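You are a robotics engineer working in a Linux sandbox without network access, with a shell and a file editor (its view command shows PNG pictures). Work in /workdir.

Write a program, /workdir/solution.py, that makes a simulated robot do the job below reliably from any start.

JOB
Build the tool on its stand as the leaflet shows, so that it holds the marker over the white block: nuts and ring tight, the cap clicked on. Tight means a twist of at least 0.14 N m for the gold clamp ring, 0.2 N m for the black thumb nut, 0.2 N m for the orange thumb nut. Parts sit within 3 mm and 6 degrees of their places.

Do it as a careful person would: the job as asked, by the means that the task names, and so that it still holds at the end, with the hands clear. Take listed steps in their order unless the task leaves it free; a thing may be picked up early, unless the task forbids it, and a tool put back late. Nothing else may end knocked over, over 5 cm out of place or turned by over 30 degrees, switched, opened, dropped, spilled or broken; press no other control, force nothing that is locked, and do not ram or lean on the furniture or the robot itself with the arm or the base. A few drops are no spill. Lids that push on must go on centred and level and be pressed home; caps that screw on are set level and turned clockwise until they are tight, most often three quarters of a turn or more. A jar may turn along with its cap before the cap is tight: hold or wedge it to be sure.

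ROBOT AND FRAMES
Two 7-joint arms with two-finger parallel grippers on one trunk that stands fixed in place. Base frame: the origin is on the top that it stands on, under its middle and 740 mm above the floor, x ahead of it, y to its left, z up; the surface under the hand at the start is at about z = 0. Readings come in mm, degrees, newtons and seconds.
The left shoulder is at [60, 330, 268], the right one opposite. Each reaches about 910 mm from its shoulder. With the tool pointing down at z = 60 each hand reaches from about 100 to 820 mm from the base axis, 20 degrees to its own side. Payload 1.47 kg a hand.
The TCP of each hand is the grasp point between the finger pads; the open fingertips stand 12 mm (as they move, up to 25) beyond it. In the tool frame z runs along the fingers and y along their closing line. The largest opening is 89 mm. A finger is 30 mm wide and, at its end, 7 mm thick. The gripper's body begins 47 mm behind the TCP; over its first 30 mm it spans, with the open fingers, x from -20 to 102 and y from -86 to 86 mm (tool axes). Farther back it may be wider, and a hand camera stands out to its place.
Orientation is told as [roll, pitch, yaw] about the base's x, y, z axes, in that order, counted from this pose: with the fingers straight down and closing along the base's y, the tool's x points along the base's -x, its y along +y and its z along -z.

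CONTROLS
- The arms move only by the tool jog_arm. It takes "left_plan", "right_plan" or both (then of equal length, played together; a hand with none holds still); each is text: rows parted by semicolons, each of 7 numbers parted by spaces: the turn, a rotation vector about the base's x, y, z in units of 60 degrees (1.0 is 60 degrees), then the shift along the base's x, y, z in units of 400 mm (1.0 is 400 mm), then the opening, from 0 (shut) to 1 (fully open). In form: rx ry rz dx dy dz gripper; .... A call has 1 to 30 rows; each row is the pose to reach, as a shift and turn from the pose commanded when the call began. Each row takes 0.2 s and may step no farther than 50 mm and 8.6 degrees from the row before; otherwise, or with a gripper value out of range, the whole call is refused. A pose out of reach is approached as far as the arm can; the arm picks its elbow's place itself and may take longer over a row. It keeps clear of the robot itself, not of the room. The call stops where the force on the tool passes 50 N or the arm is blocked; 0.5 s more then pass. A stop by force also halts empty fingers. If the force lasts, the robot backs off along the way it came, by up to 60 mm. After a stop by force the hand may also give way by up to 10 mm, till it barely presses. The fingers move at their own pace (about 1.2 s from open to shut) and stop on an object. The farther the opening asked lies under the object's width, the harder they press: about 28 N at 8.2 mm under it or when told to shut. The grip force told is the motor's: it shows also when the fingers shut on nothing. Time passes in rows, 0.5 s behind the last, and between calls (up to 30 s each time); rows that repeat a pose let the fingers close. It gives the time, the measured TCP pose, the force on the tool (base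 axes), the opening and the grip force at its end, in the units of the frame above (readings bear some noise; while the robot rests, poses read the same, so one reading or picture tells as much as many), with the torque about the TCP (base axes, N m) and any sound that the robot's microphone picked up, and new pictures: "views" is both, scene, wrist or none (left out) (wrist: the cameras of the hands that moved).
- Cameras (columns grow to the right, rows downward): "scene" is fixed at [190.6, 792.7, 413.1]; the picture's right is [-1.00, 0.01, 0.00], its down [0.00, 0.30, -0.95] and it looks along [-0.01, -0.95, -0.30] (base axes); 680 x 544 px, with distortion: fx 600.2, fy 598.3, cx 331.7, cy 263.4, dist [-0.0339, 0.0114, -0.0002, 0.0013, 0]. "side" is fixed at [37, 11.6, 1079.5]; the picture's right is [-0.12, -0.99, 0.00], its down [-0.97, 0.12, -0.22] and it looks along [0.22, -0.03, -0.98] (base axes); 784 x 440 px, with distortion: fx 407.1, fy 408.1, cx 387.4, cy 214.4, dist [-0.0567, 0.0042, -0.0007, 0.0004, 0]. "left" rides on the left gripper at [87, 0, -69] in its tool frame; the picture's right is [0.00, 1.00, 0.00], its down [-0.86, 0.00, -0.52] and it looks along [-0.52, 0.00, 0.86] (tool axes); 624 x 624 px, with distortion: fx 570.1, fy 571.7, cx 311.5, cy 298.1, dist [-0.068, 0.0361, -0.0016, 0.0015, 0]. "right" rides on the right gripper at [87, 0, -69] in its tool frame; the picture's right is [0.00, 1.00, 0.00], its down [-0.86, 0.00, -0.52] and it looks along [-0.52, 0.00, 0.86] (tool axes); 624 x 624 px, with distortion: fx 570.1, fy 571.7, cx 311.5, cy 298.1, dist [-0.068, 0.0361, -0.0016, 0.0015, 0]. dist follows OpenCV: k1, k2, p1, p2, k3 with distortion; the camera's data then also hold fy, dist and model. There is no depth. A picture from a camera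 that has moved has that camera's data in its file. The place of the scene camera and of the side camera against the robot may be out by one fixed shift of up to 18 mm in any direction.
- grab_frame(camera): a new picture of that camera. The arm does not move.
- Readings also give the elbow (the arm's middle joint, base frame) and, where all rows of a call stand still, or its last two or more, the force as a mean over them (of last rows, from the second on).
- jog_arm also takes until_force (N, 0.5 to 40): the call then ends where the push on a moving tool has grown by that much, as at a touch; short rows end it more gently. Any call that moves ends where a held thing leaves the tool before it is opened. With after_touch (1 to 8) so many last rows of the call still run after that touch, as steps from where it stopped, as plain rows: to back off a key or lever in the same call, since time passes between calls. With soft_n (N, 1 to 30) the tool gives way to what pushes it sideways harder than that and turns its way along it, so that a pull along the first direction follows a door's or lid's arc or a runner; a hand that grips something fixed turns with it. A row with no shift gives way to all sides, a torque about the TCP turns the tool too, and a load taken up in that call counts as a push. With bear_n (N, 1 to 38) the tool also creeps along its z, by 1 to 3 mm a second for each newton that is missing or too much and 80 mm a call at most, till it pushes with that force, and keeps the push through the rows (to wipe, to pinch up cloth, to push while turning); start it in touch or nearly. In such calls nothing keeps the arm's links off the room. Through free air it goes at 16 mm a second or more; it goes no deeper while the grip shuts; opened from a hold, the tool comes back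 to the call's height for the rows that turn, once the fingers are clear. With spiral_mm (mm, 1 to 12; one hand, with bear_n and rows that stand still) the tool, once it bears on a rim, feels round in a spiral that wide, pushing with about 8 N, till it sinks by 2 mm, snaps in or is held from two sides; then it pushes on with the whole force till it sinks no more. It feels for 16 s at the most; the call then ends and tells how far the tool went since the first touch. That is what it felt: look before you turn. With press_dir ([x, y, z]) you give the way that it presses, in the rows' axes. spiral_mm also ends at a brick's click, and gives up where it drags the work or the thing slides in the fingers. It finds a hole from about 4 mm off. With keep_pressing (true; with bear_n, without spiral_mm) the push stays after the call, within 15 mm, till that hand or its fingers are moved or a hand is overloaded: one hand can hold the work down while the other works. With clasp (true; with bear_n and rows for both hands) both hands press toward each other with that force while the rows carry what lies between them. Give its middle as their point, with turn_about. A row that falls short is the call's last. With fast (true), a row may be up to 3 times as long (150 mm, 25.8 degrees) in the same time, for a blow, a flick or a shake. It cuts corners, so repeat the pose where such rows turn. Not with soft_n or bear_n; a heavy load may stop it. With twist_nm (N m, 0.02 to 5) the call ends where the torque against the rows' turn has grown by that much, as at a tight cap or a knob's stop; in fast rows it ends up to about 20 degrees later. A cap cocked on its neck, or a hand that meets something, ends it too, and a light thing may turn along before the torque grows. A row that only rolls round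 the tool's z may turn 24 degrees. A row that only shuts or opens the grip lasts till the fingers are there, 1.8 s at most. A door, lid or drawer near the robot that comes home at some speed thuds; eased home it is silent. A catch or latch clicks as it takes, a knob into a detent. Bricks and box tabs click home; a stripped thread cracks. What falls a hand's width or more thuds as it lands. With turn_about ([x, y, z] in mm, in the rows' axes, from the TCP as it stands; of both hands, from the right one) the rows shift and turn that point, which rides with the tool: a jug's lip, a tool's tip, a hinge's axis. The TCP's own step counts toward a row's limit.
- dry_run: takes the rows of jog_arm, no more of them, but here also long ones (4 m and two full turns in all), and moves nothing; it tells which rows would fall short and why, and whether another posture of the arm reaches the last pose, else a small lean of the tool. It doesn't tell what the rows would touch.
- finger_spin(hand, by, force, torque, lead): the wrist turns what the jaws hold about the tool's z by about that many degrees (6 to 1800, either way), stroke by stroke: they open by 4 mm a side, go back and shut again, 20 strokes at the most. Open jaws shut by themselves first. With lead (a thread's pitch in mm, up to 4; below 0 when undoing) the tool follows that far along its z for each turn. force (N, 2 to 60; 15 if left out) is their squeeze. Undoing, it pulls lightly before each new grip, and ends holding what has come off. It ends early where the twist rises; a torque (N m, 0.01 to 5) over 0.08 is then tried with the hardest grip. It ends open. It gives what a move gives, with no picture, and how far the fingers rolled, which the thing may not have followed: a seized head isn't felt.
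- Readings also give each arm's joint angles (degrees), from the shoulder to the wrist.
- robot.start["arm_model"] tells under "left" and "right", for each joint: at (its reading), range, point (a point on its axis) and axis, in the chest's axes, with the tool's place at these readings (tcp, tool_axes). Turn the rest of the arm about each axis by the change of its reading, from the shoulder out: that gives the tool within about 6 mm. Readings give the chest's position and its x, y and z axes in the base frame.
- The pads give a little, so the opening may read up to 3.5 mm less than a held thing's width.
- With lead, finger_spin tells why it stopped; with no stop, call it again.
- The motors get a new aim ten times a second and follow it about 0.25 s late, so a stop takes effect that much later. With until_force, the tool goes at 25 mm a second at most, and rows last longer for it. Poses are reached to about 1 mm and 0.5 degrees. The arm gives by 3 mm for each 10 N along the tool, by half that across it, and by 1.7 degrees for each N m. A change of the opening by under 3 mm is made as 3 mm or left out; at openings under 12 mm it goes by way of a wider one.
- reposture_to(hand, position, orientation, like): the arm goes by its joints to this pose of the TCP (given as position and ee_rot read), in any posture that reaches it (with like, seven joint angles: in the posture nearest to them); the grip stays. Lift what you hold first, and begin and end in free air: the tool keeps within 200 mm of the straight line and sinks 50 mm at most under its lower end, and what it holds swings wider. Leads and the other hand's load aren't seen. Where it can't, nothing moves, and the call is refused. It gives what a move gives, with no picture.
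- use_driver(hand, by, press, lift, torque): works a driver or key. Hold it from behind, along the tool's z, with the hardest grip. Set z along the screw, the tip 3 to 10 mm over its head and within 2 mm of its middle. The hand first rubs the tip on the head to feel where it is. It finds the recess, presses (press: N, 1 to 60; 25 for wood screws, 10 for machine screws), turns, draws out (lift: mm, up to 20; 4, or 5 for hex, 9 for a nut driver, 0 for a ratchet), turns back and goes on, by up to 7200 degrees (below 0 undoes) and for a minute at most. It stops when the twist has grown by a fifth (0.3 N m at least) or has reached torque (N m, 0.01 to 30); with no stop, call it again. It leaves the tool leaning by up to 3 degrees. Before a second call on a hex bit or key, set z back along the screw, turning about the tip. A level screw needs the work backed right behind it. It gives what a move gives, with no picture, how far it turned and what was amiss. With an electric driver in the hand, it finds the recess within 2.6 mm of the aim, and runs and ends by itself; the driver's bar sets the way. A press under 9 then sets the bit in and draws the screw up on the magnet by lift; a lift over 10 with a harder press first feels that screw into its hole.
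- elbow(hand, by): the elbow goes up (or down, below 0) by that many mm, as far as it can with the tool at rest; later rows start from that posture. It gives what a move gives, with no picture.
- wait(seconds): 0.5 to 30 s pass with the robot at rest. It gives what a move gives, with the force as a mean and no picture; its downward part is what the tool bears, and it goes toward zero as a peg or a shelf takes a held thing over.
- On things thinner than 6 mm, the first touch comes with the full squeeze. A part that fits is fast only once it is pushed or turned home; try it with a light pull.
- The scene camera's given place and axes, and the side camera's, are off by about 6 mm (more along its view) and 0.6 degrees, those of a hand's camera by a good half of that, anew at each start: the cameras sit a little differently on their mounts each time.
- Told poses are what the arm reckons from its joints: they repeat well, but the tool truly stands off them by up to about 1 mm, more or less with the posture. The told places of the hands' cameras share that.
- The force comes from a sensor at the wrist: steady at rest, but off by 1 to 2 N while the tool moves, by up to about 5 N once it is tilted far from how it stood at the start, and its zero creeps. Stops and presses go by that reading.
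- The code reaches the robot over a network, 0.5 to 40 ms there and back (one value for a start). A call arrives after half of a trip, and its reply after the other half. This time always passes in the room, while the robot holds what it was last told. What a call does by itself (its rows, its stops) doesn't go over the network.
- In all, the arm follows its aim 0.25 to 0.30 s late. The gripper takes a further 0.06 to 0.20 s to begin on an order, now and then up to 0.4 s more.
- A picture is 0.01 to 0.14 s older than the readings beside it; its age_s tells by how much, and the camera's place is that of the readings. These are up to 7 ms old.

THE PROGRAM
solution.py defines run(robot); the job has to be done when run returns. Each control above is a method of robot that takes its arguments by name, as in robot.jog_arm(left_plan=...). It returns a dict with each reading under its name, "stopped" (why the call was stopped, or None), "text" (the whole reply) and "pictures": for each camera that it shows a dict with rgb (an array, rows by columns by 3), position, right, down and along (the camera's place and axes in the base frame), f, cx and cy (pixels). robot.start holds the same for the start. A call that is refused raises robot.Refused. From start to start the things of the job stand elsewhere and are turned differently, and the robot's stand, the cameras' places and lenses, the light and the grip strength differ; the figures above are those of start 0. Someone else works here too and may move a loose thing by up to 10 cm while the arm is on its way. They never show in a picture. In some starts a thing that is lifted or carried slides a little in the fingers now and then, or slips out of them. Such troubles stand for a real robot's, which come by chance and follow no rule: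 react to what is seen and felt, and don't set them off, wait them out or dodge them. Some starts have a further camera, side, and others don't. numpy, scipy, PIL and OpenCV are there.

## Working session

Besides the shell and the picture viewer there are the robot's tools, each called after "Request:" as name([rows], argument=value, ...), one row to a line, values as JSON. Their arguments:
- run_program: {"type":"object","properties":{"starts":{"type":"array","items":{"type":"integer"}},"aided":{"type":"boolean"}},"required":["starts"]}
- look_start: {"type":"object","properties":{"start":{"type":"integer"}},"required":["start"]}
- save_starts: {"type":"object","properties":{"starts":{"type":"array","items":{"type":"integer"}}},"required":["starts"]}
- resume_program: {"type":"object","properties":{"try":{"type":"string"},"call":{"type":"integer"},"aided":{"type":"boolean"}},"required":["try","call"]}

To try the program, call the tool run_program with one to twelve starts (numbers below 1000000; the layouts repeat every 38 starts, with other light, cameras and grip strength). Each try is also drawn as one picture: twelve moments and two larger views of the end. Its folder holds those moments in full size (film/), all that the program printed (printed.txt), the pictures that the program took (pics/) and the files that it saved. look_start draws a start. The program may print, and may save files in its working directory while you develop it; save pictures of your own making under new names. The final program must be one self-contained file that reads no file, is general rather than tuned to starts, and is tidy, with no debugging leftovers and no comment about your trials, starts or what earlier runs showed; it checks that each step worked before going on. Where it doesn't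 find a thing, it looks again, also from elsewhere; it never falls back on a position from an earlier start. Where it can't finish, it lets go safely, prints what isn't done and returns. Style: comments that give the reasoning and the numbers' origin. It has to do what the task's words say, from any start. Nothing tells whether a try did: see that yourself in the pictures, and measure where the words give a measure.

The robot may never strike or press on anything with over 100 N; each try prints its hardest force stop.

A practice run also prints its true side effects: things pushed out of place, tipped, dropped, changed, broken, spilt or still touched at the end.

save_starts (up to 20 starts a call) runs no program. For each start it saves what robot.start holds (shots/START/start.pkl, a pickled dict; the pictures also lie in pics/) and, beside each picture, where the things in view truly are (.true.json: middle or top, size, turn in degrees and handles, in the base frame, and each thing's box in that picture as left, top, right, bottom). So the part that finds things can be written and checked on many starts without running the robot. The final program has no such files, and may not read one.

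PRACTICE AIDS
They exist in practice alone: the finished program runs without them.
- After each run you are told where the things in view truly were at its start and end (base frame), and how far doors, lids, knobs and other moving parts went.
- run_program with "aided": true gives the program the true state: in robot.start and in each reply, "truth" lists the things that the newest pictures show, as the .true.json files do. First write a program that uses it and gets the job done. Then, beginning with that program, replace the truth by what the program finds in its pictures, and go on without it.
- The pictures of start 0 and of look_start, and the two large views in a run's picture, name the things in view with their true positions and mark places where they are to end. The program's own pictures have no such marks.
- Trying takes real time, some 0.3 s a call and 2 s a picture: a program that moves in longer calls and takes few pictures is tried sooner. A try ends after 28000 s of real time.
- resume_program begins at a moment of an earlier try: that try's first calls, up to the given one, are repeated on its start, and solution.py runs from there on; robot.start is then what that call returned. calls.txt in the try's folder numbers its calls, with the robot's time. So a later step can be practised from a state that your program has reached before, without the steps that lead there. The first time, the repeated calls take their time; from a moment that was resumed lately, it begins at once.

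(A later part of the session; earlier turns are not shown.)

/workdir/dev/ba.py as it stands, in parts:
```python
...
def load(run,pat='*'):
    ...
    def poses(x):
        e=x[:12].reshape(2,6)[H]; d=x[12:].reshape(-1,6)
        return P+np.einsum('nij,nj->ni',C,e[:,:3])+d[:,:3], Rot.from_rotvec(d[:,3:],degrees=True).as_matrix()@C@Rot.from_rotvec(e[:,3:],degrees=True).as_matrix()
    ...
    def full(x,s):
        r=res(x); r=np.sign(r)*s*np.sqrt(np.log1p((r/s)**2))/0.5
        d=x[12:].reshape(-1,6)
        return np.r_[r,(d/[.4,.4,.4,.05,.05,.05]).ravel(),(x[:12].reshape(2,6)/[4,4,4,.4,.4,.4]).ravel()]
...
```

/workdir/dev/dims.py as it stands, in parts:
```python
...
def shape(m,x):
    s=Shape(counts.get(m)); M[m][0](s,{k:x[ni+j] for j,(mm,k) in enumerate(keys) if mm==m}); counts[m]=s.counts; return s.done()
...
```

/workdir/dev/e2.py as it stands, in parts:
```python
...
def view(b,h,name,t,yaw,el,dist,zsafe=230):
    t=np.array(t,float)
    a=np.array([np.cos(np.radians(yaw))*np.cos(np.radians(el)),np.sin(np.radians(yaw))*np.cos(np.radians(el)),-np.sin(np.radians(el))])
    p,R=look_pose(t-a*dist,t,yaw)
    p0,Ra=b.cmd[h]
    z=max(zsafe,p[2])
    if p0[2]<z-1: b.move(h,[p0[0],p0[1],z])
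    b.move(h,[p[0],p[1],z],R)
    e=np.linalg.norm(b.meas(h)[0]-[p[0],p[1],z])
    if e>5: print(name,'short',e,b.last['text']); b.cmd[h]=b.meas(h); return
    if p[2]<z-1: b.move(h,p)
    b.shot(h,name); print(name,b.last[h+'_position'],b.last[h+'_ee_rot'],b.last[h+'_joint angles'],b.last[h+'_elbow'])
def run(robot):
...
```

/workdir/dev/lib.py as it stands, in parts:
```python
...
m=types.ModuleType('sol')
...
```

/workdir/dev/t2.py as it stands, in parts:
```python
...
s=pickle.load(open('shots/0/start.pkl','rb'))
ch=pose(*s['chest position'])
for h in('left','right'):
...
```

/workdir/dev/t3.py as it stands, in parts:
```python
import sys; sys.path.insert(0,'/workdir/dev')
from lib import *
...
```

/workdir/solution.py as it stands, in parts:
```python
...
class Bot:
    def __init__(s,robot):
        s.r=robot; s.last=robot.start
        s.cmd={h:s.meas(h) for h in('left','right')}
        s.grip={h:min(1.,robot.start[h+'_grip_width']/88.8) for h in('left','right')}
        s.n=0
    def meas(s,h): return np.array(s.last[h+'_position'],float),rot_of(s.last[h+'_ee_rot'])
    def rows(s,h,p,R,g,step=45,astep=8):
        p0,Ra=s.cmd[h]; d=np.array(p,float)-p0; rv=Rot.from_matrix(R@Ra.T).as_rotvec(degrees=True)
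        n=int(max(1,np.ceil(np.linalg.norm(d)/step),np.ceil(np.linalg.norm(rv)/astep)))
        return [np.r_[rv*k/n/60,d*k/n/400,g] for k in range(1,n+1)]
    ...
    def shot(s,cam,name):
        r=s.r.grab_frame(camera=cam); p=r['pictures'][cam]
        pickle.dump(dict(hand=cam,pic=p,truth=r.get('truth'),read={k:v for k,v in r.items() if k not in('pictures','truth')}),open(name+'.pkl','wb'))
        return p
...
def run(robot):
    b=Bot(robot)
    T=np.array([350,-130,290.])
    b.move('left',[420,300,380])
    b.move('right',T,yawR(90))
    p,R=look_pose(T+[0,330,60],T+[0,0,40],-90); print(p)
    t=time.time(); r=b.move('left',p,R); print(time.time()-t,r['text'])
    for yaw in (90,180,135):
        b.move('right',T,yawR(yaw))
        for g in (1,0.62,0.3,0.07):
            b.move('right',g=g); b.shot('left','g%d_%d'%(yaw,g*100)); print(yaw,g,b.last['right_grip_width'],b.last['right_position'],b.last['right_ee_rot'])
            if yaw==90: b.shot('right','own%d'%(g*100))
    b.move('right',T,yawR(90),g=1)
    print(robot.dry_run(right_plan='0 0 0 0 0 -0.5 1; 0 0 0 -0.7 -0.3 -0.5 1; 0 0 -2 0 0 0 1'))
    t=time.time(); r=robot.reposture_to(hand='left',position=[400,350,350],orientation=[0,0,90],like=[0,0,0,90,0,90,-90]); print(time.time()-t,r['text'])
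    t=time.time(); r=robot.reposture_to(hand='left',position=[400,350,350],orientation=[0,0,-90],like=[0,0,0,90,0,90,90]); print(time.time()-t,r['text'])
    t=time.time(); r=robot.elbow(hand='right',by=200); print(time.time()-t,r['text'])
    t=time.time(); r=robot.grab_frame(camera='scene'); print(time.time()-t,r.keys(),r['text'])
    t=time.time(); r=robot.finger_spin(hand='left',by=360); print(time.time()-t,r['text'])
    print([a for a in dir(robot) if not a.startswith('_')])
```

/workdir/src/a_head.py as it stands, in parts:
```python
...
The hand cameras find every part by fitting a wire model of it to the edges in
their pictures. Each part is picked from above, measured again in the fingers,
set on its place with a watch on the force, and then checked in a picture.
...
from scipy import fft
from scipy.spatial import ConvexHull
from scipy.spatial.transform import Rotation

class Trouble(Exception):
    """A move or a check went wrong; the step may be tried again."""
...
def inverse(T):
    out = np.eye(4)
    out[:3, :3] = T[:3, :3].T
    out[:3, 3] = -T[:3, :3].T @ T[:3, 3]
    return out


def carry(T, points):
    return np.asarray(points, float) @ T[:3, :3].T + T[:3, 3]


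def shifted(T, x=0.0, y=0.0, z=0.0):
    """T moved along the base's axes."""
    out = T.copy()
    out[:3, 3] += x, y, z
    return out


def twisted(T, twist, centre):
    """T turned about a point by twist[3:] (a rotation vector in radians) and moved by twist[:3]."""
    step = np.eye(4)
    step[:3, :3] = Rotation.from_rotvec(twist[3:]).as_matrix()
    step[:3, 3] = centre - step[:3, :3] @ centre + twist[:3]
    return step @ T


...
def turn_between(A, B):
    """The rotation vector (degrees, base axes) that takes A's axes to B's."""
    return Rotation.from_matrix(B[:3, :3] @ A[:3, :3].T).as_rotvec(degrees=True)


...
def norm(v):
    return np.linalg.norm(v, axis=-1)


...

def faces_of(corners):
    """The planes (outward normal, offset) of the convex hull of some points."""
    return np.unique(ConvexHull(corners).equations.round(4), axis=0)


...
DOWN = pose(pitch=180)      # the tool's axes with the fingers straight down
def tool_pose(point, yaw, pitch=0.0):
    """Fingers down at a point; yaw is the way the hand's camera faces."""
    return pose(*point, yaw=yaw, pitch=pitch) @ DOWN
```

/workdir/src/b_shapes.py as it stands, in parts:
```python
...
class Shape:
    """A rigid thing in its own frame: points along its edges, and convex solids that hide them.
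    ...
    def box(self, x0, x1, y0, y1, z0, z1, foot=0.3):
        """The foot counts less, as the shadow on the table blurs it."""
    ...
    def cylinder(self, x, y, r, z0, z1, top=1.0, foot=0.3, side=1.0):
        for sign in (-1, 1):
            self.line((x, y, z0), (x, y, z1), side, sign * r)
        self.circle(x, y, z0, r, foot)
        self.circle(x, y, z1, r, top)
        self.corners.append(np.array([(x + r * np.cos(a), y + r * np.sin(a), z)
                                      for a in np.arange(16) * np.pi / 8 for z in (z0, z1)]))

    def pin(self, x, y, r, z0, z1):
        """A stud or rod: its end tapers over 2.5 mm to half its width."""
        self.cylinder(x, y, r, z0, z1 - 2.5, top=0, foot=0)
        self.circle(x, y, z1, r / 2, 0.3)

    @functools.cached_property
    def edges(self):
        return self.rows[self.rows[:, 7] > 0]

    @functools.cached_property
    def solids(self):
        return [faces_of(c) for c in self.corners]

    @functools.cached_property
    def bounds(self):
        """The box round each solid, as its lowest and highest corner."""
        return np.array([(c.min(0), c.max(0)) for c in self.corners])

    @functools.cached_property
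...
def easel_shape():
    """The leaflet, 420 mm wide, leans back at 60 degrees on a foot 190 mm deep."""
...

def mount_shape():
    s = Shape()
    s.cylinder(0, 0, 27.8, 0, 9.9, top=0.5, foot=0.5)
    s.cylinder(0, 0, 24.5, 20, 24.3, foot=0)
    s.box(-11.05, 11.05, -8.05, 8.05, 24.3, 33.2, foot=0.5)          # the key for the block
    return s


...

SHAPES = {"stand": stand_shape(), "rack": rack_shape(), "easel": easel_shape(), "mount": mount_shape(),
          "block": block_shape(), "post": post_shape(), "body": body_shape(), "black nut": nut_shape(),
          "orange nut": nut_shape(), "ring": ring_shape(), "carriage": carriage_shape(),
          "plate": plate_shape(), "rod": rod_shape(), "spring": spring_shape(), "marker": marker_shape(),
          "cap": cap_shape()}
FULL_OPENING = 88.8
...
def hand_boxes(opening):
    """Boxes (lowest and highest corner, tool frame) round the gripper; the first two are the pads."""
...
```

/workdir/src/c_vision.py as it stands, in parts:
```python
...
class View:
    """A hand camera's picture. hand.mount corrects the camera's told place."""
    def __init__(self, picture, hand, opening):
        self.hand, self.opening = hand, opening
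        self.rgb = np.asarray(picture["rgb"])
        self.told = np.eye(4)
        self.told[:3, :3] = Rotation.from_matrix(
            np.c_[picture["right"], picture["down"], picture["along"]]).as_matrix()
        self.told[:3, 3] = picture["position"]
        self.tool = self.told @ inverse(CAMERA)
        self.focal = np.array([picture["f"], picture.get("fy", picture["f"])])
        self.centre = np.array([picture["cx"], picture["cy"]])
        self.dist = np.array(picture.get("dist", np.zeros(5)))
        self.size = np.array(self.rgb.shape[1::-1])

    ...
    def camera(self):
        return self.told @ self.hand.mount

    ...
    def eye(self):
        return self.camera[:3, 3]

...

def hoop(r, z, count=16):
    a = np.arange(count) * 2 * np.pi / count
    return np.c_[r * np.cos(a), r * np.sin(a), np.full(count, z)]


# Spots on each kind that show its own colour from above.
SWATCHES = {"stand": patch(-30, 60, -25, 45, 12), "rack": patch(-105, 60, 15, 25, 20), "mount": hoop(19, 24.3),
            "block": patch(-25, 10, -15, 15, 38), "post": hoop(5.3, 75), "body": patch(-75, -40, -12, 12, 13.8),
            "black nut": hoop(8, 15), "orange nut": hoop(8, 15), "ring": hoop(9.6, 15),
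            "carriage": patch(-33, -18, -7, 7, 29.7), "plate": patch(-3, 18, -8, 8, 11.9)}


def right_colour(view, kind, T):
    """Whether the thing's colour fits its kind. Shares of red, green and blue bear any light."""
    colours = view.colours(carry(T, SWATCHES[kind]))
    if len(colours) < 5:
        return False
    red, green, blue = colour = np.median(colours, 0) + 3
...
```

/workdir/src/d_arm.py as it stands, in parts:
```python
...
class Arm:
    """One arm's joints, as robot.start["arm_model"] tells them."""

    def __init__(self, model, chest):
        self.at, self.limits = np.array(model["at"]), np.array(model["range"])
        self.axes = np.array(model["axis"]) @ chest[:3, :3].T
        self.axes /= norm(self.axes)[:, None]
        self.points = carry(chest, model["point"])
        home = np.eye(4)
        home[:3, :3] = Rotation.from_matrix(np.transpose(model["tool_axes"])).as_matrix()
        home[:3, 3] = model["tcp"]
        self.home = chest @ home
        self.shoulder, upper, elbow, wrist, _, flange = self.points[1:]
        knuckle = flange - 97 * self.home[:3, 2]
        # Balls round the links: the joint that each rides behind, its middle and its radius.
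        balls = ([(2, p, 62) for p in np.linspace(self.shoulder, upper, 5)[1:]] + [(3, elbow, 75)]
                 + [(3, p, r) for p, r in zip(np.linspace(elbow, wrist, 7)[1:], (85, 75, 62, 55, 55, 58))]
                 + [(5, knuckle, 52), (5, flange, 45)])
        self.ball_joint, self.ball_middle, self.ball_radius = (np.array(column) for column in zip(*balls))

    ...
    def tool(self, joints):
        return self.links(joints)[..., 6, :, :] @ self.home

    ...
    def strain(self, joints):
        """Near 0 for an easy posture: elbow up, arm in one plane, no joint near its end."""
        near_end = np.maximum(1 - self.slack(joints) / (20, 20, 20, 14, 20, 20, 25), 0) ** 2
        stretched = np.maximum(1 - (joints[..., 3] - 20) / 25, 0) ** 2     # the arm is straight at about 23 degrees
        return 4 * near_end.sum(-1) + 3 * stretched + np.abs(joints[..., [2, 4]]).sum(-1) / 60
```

View /workdir/view/a.png

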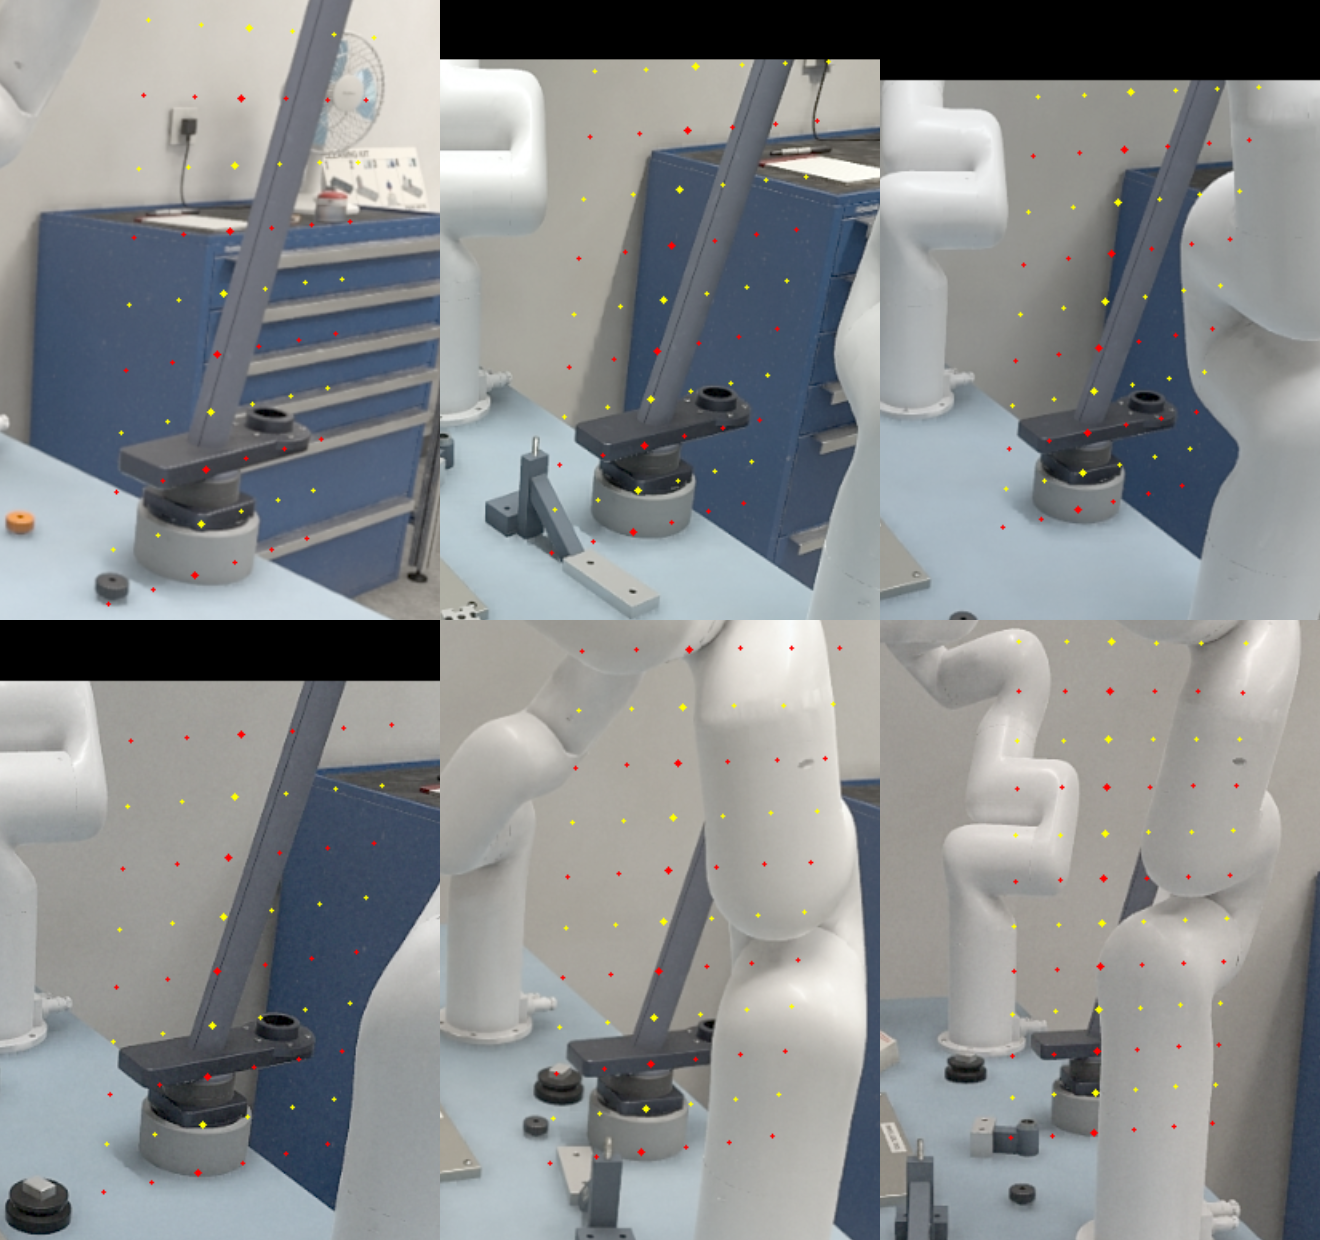

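```bash
cd /workdir; python - <<'EOF'
import re
p='src/a_head.py'; s=open(p).read()
s=s.replace("from scipy.spatial import ConvexHull\n","from scipy.spatial import ConvexHull, cKDTree\n")
s=s.replace('''def faces_of(corners):''','''def hoop(r, z, count=16):
    a = np.arange(count) * 2 * np.pi / count
    return np.c_[r * np.cos(a), r * np.sin(a), np.full(count, z)]


def skin_of(corners, gap):
    """Points all over the convex hull of some corners, about a gap apart."""
    points = []
    for triangle in corners[ConvexHull(corners).simplices]:
        count = int(norm(triangle - np.roll(triangle, 1, 0)).max() / gap) + 1
        i, j = np.triu_indices(count + 1)
        points.append(np.c_[i, j - i, count - j] / count @ triangle)
    points = np.concatenate(points)
    return np.r_[corners, points[np.unique((points / gap).round(), axis=0, return_index=True)[1]]]


def faces_of(corners):''')
open(p,'w').write(s)
p='src/c_vision.py'; s=open(p).read()
s=s.replace('''def hoop(r, z, count=16):
    a = np.arange(count) * 2 * np.pi / count
    return np.c_[r * np.cos(a), r * np.sin(a), np.full(count, z)]


''','')
open(p,'w').write(s)
p='src/b_shapes.py'; s=open(p).read()
s=s.replace('''        self.corners.append(np.array([(x + r * np.cos(a), y + r * np.sin(a), z)
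                                      for a in np.arange(16) * np.pi / 8 for z in (z0, z1)]))
''','''        self.corners.append(np.r_[hoop(r, z0), hoop(r, z1)] + (x, y, 0))
''')
s=s.replace('''    @functools.cached_property
    def bounds(self):''','''    @functools.cached_property
    def skin(self):
        return np.concatenate([skin_of(c, 2.5 * self.gap) for c in self.corners])

    @functools.cached_property
    def bounds(self):''')
s=s.replace('''def mount_shape():''','''def spool_shape():
    s = Shape(4)
    s.cylinder(0, 0, 100, 0, 70, side=0)
    return s


def trunk_shape():
    """The robot's fixed parts: the camera mast, which leans back, and a column under each shoulder."""
    s = Shape(3)
    s.cylinder(0, 0, 48, 0, 100)
    s.box(-118, 76, -27, 27, 100, 124)
    s.corners.append(np.r_[hoop(20, 124), hoop(20, 900) - (215, 0, 0)])
    for y in (-330, 330):
        s.cylinder(60, y, 64, 0, 14)
        s.cylinder(60, y, 49, 14, 315)
    return s


def walls_shape():
    """From the stand's middle, in the base's axes: the back wall is 460 mm on, the side wall 915 mm right."""
    s = Shape(12)
    s.box(445, 446, -900, 900, 0, 800)
    s.box(-700, 445, -901, -900, 0, 800)
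    return s


def mount_shape():''')
s=s.replace('''"easel": easel_shape(), "mount": mount_shape(),
''','''"easel": easel_shape(), "spool": spool_shape(),
          "trunk": trunk_shape(), "walls": walls_shape(), "mount": mount_shape(),
''')
open(p,'w').write(s)
p='src/d_arm.py'; s=open(p).read()
s=s.replace('''        balls = ([(2, p, 62) for p in np.linspace(self.shoulder, upper, 5)[1:]] + [(3, elbow, 75)]
''','''        housing = self.shoulder + 65 * self.axes[1] * self.axes[0, 2]
        balls = ([(1, p, 55) for p in (housing, housing + 0.3 * (upper - self.shoulder))]
                 + [(2, p, 58) for p in np.linspace(self.shoulder, upper, 5)[1:]] + [(3, elbow, 75)]
''')
open(p,'w').write(s)
EOF
cat > src/e_hand.py <<'EOF'

# ---------------------------------------------------------------- clearance and moves

class Thing:
    """A part or a piece of furniture, at the pose where it was last seen."""

    def __init__(self, kind, T):
        self.kind, self.shape, self.pose = kind, SHAPES[kind], T
        self.placed = False


def ball_skin(count=160):
    z = np.linspace(-1, 1, count)
    angle = np.arange(count) * np.pi * (3 - np.sqrt(5))
    return np.c_[np.sqrt(1 - z * z) * np.cos(angle), np.sqrt(1 - z * z) * np.sin(angle), z]


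def box_corners(boxes):
    return np.concatenate([list(itertools.product(*box.T)) for box in boxes])


def box_gap(boxes, T, points):
    """How near the points come to boxes that are given in the frame T (up to 60 mm)."""
    local = carry(inverse(T), points)
    local = local[((local > boxes.min((0, 1)) - 60) & (local < boxes.max((0, 1)) + 60)).all(1)]
    outside = np.maximum(boxes[:, None, 0] - local, local - boxes[:, None, 1]).clip(0)
    return float(np.sqrt((outside * outside).sum(-1).min(initial=3600)))


def swept(boxes, travel):
    """The room that the boxes take when the tool comes in along its z."""
    return boxes - np.array([(0, 0, travel), (0, 0, 0)])


class Surroundings:
    """All that one arm must keep clear of, as points: the things, and the other arm."""

    def __init__(self, hand, skip=()):
        self.hand, other = hand, hand.other
        clouds = [carry(t.pose, t.shape.skin) for t in hand.cell.things if t is not hand.load and t not in skip]
        clouds += [middle + r * ball_skin() for middle, r in zip(other.arm.balls(other.joints), other.arm.ball_radius)]
        clouds.append(carry(other.pose, box_corners(hand_boxes(other.width))))
        self.points = np.concatenate(clouds)
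        self.tree = cKDTree(self.points, balanced_tree=False)

    def gap(self, boxes, T):
        return box_gap(boxes, T, self.points)

    def arm_gap(self, joints):
        """The room round the links from the elbow on; the upper arm only sweeps over its own column."""
        arm = self.hand.arm
        balls = arm.balls(joints)[..., 5:, :]
        distance = np.minimum(self.tree.query(balls, distance_upper_bound=150)[0], balls[..., 2])
        return (distance - arm.ball_radius[5:]).min(-1)

    def tool_gap(self, T, opening):
        """The room round the gripper and its load, the table included."""
        solids = [(hand_boxes(opening), T)]
        if self.hand.load:
            solids.append((self.hand.load.shape.bounds, T @ self.hand.hold))
        return min(min(self.gap(boxes, at), carry(at, box_corners(boxes))[:, 2].min()) for boxes, at in solids)

    def posture(self, poses):
        """The easiest posture at the first pose from which the arm can pass through the rest, and its cost."""
        arm, later, total = self.hand.arm, None, None
        for T in poses[::-1]:
            joints = arm.postures(T)
            joints = joints[np.argsort(arm.strain(joints))[:30]]
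            if not len(joints):
                return np.inf, None
            gap = self.arm_gap(joints)
            cost = (arm.strain(joints) + np.where(gap > 5, (1 - gap / 50).clip(0) * 3, np.inf)) / len(poses)
            if later is not None:
                change = np.abs(joints[:, None] - later)
                cost += (total + (change[..., [0, 2, 4]].max(-1) / 30) ** 2
                         + np.where(change.max(-1) > 110, np.inf, 0)).min(1)
            later, total = joints, cost
        return float(total.min()), later[total.argmin()]


def between(A, B, count):
    """Poses on the straight way from A to B, in count steps."""
    twist = np.r_[B[:3, 3] - A[:3, 3], np.radians(turn_between(A, B))]
    return [twisted(A, twist * k / count, A[:3, 3]) for k in range(1, count + 1)]


class Hand:
    """One arm with its gripper and camera."""

    def __init__(self, cell, side):
        self.cell, self.side = cell, side
        chest = pose(*cell.readings["chest position"])
        chest[:3, :3] = np.transpose(cell.readings["chest axes"])
        self.arm = Arm(cell.readings["arm_model"][side], chest)
        self.mount, self.calibrated = np.eye(4), False
        self.opening = FULL_OPENING     # as last asked; 0 when it grips
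        self.load = self.hold = None    # what it holds, and that thing's pose in the tool frame

    def reading(self, name):
        return np.array(self.cell.readings[f"{self.side}_{name}"], float)

    @property
    def other(self):
        return self.cell.hands[self is self.cell.hands[0]]

    @property
    def pose(self):
        return pose(*self.reading("position"), *self.reading("ee_rot")[::-1]) @ DOWN

    @property
    def joints(self):
        return self.reading("joint angles")

    @property
    def width(self):
        return float(self.reading("grip_width"))

    def look(self):
        picture = self.cell.call("grab_frame", camera=self.side)["pictures"][self.side]
        return View(picture, self, self.width)

    def plan(self, rows):
        """jog_arm's text for (pose, opening) rows. They count from the measured pose, which mends any lag."""
        here = self.pose
        numbers = [np.r_[turn_between(here, T) / 60, (T[:3, 3] - here[:3, 3]) / 400, min(opening / FULL_OPENING, 1)]
                   for T, opening in rows]
        return {f"{self.side}_plan": "; ".join(" ".join(f"{n:.6f}" for n in row) for row in numbers)}

    def jog(self, rows, **options):
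        reply = self.cell.call("jog_arm", views="none", **self.plan(rows), **options)
        self.opening = rows[-1][1]
        return reply["stopped"]

    def line(self, T, step=40.0):
        """Poses on the straight way to T; a row may turn by 8.6 degrees at most."""
        here = self.pose
        count = max(norm(T[:3, 3] - here[:3, 3]) / step, norm(turn_between(here, T)) / 8)
        return between(here, T, int(np.clip(np.ceil(count), 1, 28)))

    def move(self, T, opening=None, step=40.0):
        """Go straight to T through free air, and settle there."""
        opening = self.opening if opening is None else opening
        stopped = self.jog([(P, opening) for P in self.line(T, step) + [T]])
        if stopped or norm(self.pose[:3, 3] - T[:3, 3]) > 5:
            raise Trouble(f"the {self.side} hand did not get through: {stopped or 'out of reach'}")

    def settle(self, T):
        """Poses are reached to about 1 mm; a second or third small move takes out most of that."""
        for _ in range(3):
            if norm(self.pose[:3, 3] - T[:3, 3]) < 0.2 and norm(turn_between(self.pose, T)) < 0.2:
                break
            self.move(T)

    def feel(self, T, force, step=4.0):
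        """Go toward T until the push has grown by the force. Returns whether it touched."""
        return bool(self.jog([(P, self.opening) for P in self.line(T, step)], until_force=force))

    def set_fingers(self, opening):
        self.jog([(self.pose, opening)] * 3)

    def can_follow(self, poses):
        """Whether the robot's own solver gets through these poses from here."""
        reply = self.cell.call("dry_run", **self.plan([(T, self.opening) for T in poses]))
        return not any("short" in key for key in reply)

    def raised(self, T, level):
        """T lifted to a level, and drawn in toward the shoulder where the arm would be too straight."""
        if T[2, 3] >= level:
            return T
        T = shifted(T, z=level - T[2, 3])
        for _ in range(12):
            wrist = carry(T, (0, 0, -247)) - self.arm.shoulder
            if np.hypot(norm(wrist[:2]) - 76, wrist[2]) < 600:
                break
            T = shifted(T, *(-20 * wrist[:2] / norm(wrist[:2])))
        return T

    def nearest(self, T, joints):
        postures = self.arm.postures(T)
        if not len(postures):
            return None
        return postures[(norm(postures - joints) / 30 + self.arm.strain(postures)).argmin()]

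    def route(self, T, joints, around):
        """The lowest clear way to T: up, across by the joints, and down. Returns the postures across.

        A move by the joints may stray a little from the straight joint path, so it gets 30 mm of room.
        """
        arm, opening = self.arm, max(self.width, self.opening)

        def clear(a, b):
            path = np.linspace(a, b, int(np.abs(b - a).max() / 4) + 2)
            return around.arm_gap(path).min() > 5 and all(around.tool_gap(P, opening) > 30 for P in arm.tool(path))

        def passable(A, B):
            least = min(around.tool_gap(A, opening), around.tool_gap(B, opening), 10) - 1
            return all(around.tool_gap(P, opening) >= least for P in between(A, B, 8))

        lowest = min(self.pose[2, 3], T[2, 3])
        for detour, level in itertools.product((False, True), np.arange(lowest, lowest + 420, 40)):
            up, over = self.raised(self.pose, level), self.raised(T, level)
            stops = [self.joints if level <= self.pose[2, 3] else self.nearest(up, self.joints),
                     joints if over is T else self.nearest(over, joints)]
            if any(stop is None for stop in stops):
                continue
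            if detour:      # by way of an easy posture, 350 mm out from the shoulder
                toward = np.radians(np.mean([stop[0] + stop[2] for stop in stops]) * arm.axes[0, 2])
                spot = arm.shoulder[:2] + 350 * np.array([np.cos(toward), np.sin(toward)])
                stops.insert(1, around.posture([tool_pose((*spot, max(level, 380)), np.degrees(toward) + 180)])[1])
            if (stops[1] is not None and all(clear(a, b) for a, b in zip(stops, stops[1:]))
                    and passable(self.pose, up) and passable(over, T)):
                return up, stops, over
        raise Trouble(f"no clear way for the {self.side} hand")

    def reposture(self, T, joints):
        angles = Rotation.from_matrix((T @ DOWN)[:3, :3]).as_euler("xyz", degrees=True)
        reply = self.cell.call("reposture_to", hand=self.side, position=T[:3, 3].tolist(),
                               orientation=angles.tolist(), like=joints.tolist())
        if reply["stopped"]:
            raise Trouble(f"the {self.side} arm was stopped: {reply['stopped']}")

    def travel(self, T, joints=None):
        """Go to a pose in free air, in the given posture or else the easiest."""
        around = Surroundings(self)
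        if joints is None:
            joints = around.posture([T])[1]
            if joints is None:
                raise Trouble(f"out of the {self.side} hand's reach")
        up, stops, over = self.route(T, joints, around)
        if norm(up[:3, 3] - self.pose[:3, 3]) > 1:
            self.move(up)
        # reposture_to wants the tool near the straight line, so a wide swing goes in legs of 70 degrees.
        legs = [q for a, b in zip(stops, stops[1:])
                for q in np.linspace(a, b, int(np.abs(b - a)[:6].max() / 70) + 2)[1:]]
        for q in legs[:-1]:
            self.reposture(self.arm.tool(q), q)
        self.reposture(over, legs[-1])
        if over is not T:
            self.move(T)


class Cell:
    """The robot, its latest readings, and what is known of the bench."""

    def __init__(self, robot):
        self.robot, self.readings = robot, robot.start
        self.hands = [Hand(self, side) for side in ("left", "right")]
        self.things = [Thing("trunk", pose())]

    def call(self, control, **arguments):
        try:
            reply = getattr(self.robot, control)(**arguments)
        except self.robot.Refused as why:
            raise Trouble(f"{control} was refused: {why}") from why
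        if "left_position" in reply:
            self.readings = reply
        return reply

    def all_of(self, kind):
        return [thing for thing in self.things if thing.kind == kind]
EOF
cat > dev/s1.py <<'EOF'

import pickle, time
def run(robot):
    np.set_printoptions(precision=1, suppress=True, linewidth=200)
    cell = Cell(robot); left, right = cell.hands
    cell.things += [Thing("walls", pose(260, 230))] + [Thing("easel", pose(420, y)) for y in (-200, 200, 400)]
    orig = Hand.reposture
    def rep(self, T, q):
        t = time.time(); t0 = cell.readings['time_s']; orig(self, T, q)
        print(self.side, 'like', q, 'off', self.joints - q, 'pos', self.pose[:3, 3] - T[:3, 3], 'real %.1f sim %.1f' % (time.time() - t, cell.readings['time_s'] - t0))
    Hand.reposture = rep
    out = []
    def park(h, s):
        h.travel(tool_pose((240, s * 520, 450), s * 130))
    def visit(h, L):
        for x, y, yaw in L:
            try:
                t = time.time()
                h.travel(tool_pose((x, y, 370), yaw)); r = robot.grab_frame(camera=h.side)
                out.append((h.side, r['pictures'][h.side])); print('  station', x, y, yaw, round(time.time() - t, 1))
            except Trouble as e: print('TROUBLE', x, y, yaw, e)
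    for h, s in ((left, 1), (right, -1)):
        if cell.hands[0] is h:
            try: park(right, -1)
            except Trouble as e: print('TROUBLE park', e)
        visit(h, [(340, s * 130, 180), (360, s * 60, -s * 10), (330, s * 180, s * 80), (330, s * 420, s * 90), (400, s * 460, 180), (380, s * 420, -s * 25), (330, s * 330, -s * 90)])
        park(h, s)
    pickle.dump(out, open('survey.pkl', 'wb'))
EOF
cat > dev/build.sh <<'EOF'
#!/bin/bash
cd /workdir; cat src/[a-y]_*.py "$@" > solution.py; python -c "import ast;ast.parse(open('/workdir/solution.py').read())"; wc -l solution.py
EOF
chmod +x dev/build.sh; dev/build.sh dev/s1.py
cat > dev/fake.py <<'EOF'
"""a kinematic stand-in for the robot, for planning checks"""
import sys; sys.path.insert(0,'/workdir/dev')
from lib import *
class Refused(Exception): pass
class Fake:
    Refused=Refused
    def __init__(s,i):
        s.start=pickle.load(open(f'/workdir/shots/{i%38}/start.pkl','rb')); s.r=dict(s.start)
        s.arm={h:Arm(s.start['arm_model'][h],pose(*s.start['chest position'])) for h in('left','right')}; s.n=0
    def setq(s,h,q,T):
        s.r=dict(s.r); s.r[h+'_joint angles']=list(q); s.r[h+'_position']=list(T[:3,3]); s.r[h+'_ee_rot']=list(Rotation.from_matrix((T@DOWN)[:3,:3]).as_euler('xyz',degrees=True)); s.r['stopped']=None; s.n+=1
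        return s.r
    def reposture_to(s,hand,position,orientation,like): return s.setq(hand,like,pose(*position,*orientation[::-1])@DOWN)
    def jog_arm(s,**k):
        h='left' if 'left_plan' in k else 'right'; row=np.array(k[h+'_plan'].split(';')[-1].split(),float)
        T=pose(*s.r[h+'_position'],*s.r[h+'_ee_rot'][::-1])@DOWN; T=twisted(T,np.r_[row[3:6]*400,np.radians(row[:3]*60)],T[:3,3])
        Q=s.arm[h].postures(T); q=Q[norm(Q-s.r[h+'_joint angles']).argmin()]; s.setq(h,q,T); s.r[h+'_grip_width']=row[6]*88.8; return s.r
    def dry_run(s,**k): return {'stopped':None}
    def grab_frame(s,camera): return {'pictures':s.start['pictures']}
EOF
cat > dev/t4.py <<'EOF'
from fake import *
import lib
exec(open('/workdir/dev/s1.py').read(),lib.m.__dict__)
os.chdir('/tmp'); lib.m.run(Fake(int(sys.argv[1])))
EOF
time python dev/t4.py 0
```

```text
1146 solution.py
right like [-46.5 -35.4  -0.  111.2   0.  104.3 -96.5] off [0. 0. 0. 0. 0. 0. 0.] pos [0. 0. 0.] real 0.0 sim 0.0
left like [ 35.5 -25.3   0.  118.    0.   87.3  35.5] off [0. 0. 0. 0. 0. 0. 0.] pos [0. 0. 0.] real 0.0 sim 0.0
  station 340 130 180 0.1
left like [  42.   -14.    -0.   108.2    0.    85.7 -148. ] off [0. 0. 0. 0. 0. 0. 0.] pos [0. 0. 0.] real 0.0 sim 0.0
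  station 360 60 -10 0.1
left like [ 29.  -32.   -0.  122.8   0.   89.2 -71. ] off [0. 0. 0. 0. 0. 0. 0.] pos [0. 0. 0.] real 0.0 sim 0.0
  station 330 180 80 0.0
left like [ -18.5  -36.6   -0.   125.8    0.    90.8 -108.5] off [0. 0. 0. 0. 0. 0. 0.] pos [0. 0. 0.] real 0.0 sim 0.0
  station 330 420 90 0.0
left like [-20.9 -21.5  -0.  114.9   0.   86.6 -20.9] off [0. 0. 0. 0. 0. 0. 0.] pos [0. 0. 0.] real 0.0 sim 0.0
  station 400 460 180 0.0
left like [-15.7 -27.5   0.  119.6   0.   87.8 139.3] off [0. 0. 0. 0. 0. 0. 0.] pos [0. 0. 0.] real 0.0 sim 0.0
  station 380 420 -25 0.0
left like [ -0.  -39.4   0.  127.5   0.   91.9  90. ] off [0. 0. 0. 0. 0. 0. 0.] pos [0. 0. 0.] real 0.0 sim 0.0
  station 330 330 -90 0.0
left like [-46.6 -35.4  -0.  111.1   0.  104.3 -96.6] off [0. 0. 0. 0. 0. 0. 0.] pos [0. 0. 0.] real 0.0 sim 0.0
right like [ -5.5 -30.3  -0.  114.5   0.   95.8 -30.5] off [0. 0. 0. 0. 0. 0. 0.] pos [0. 0. 0.] real 0.0 sim 0.0
right like [ 35.6 -25.2  -0.  117.9   0.   87.3  35.6] off [0. 0. 0. 0. 0. 0. 0.] pos [0. 0. 0.] real 0.0 sim 0.0
  station 340 -130 180 0.0
right like [  42.   -13.9   -0.   108.2   -0.    85.7 -148. ] off [0. 0. 0. 0. 0. 0. 0.] pos [0. 0. 0.] real 0.0 sim 0.0
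  station 360 -60 10 0.1
right like [ 29.1 -32.   -0.  122.8   0.   89.1 -70.9] off [0. 0. 0. 0. 0. 0. 0.] pos [0. 0. 0.] real 0.0 sim 0.0
  station 330 -180 -80 0.0
right like [ -18.4  -36.6   -0.   125.8   -0.    90.8 -108.4] off [0. 0. 0. 0. 0. 0. 0.] pos [0. 0. 0.] real 0.0 sim 0.0
  station 330 -420 -90 0.0
right like [-20.9 -21.5  -0.  114.9   0.   86.6 -20.9] off [0. 0. 0. 0. 0. 0. 0.] pos [0. 0. 0.] real 0.0 sim 0.0
  station 400 -460 180 0.0
right like [-15.7 -27.5  -0.  119.6  -0.   87.9 139.3] off [0. 0. 0. 0. 0. 0. 0.] pos [0. 0. 0.] real 0.0 sim 0.0
  station 380 -420 25 0.0
right like [  0.  -39.4  -0.  127.5  -0.   92.   90. ] off [0. 0. 0. 0. 0. 0. 0.] pos [0. 0. 0.] real 0.0 sim 0.0
  station 330 -330 90 0.0
right like [-46.5 -35.4  -0.  111.2   0.  104.3 -96.5] off [0. 0. 0. 0. 0. 0. 0.] pos [0. 0. 0.] real 0.0 sim 0.0
real	0m1.327s
user	0m1.353s
sys	0m0.083s
```

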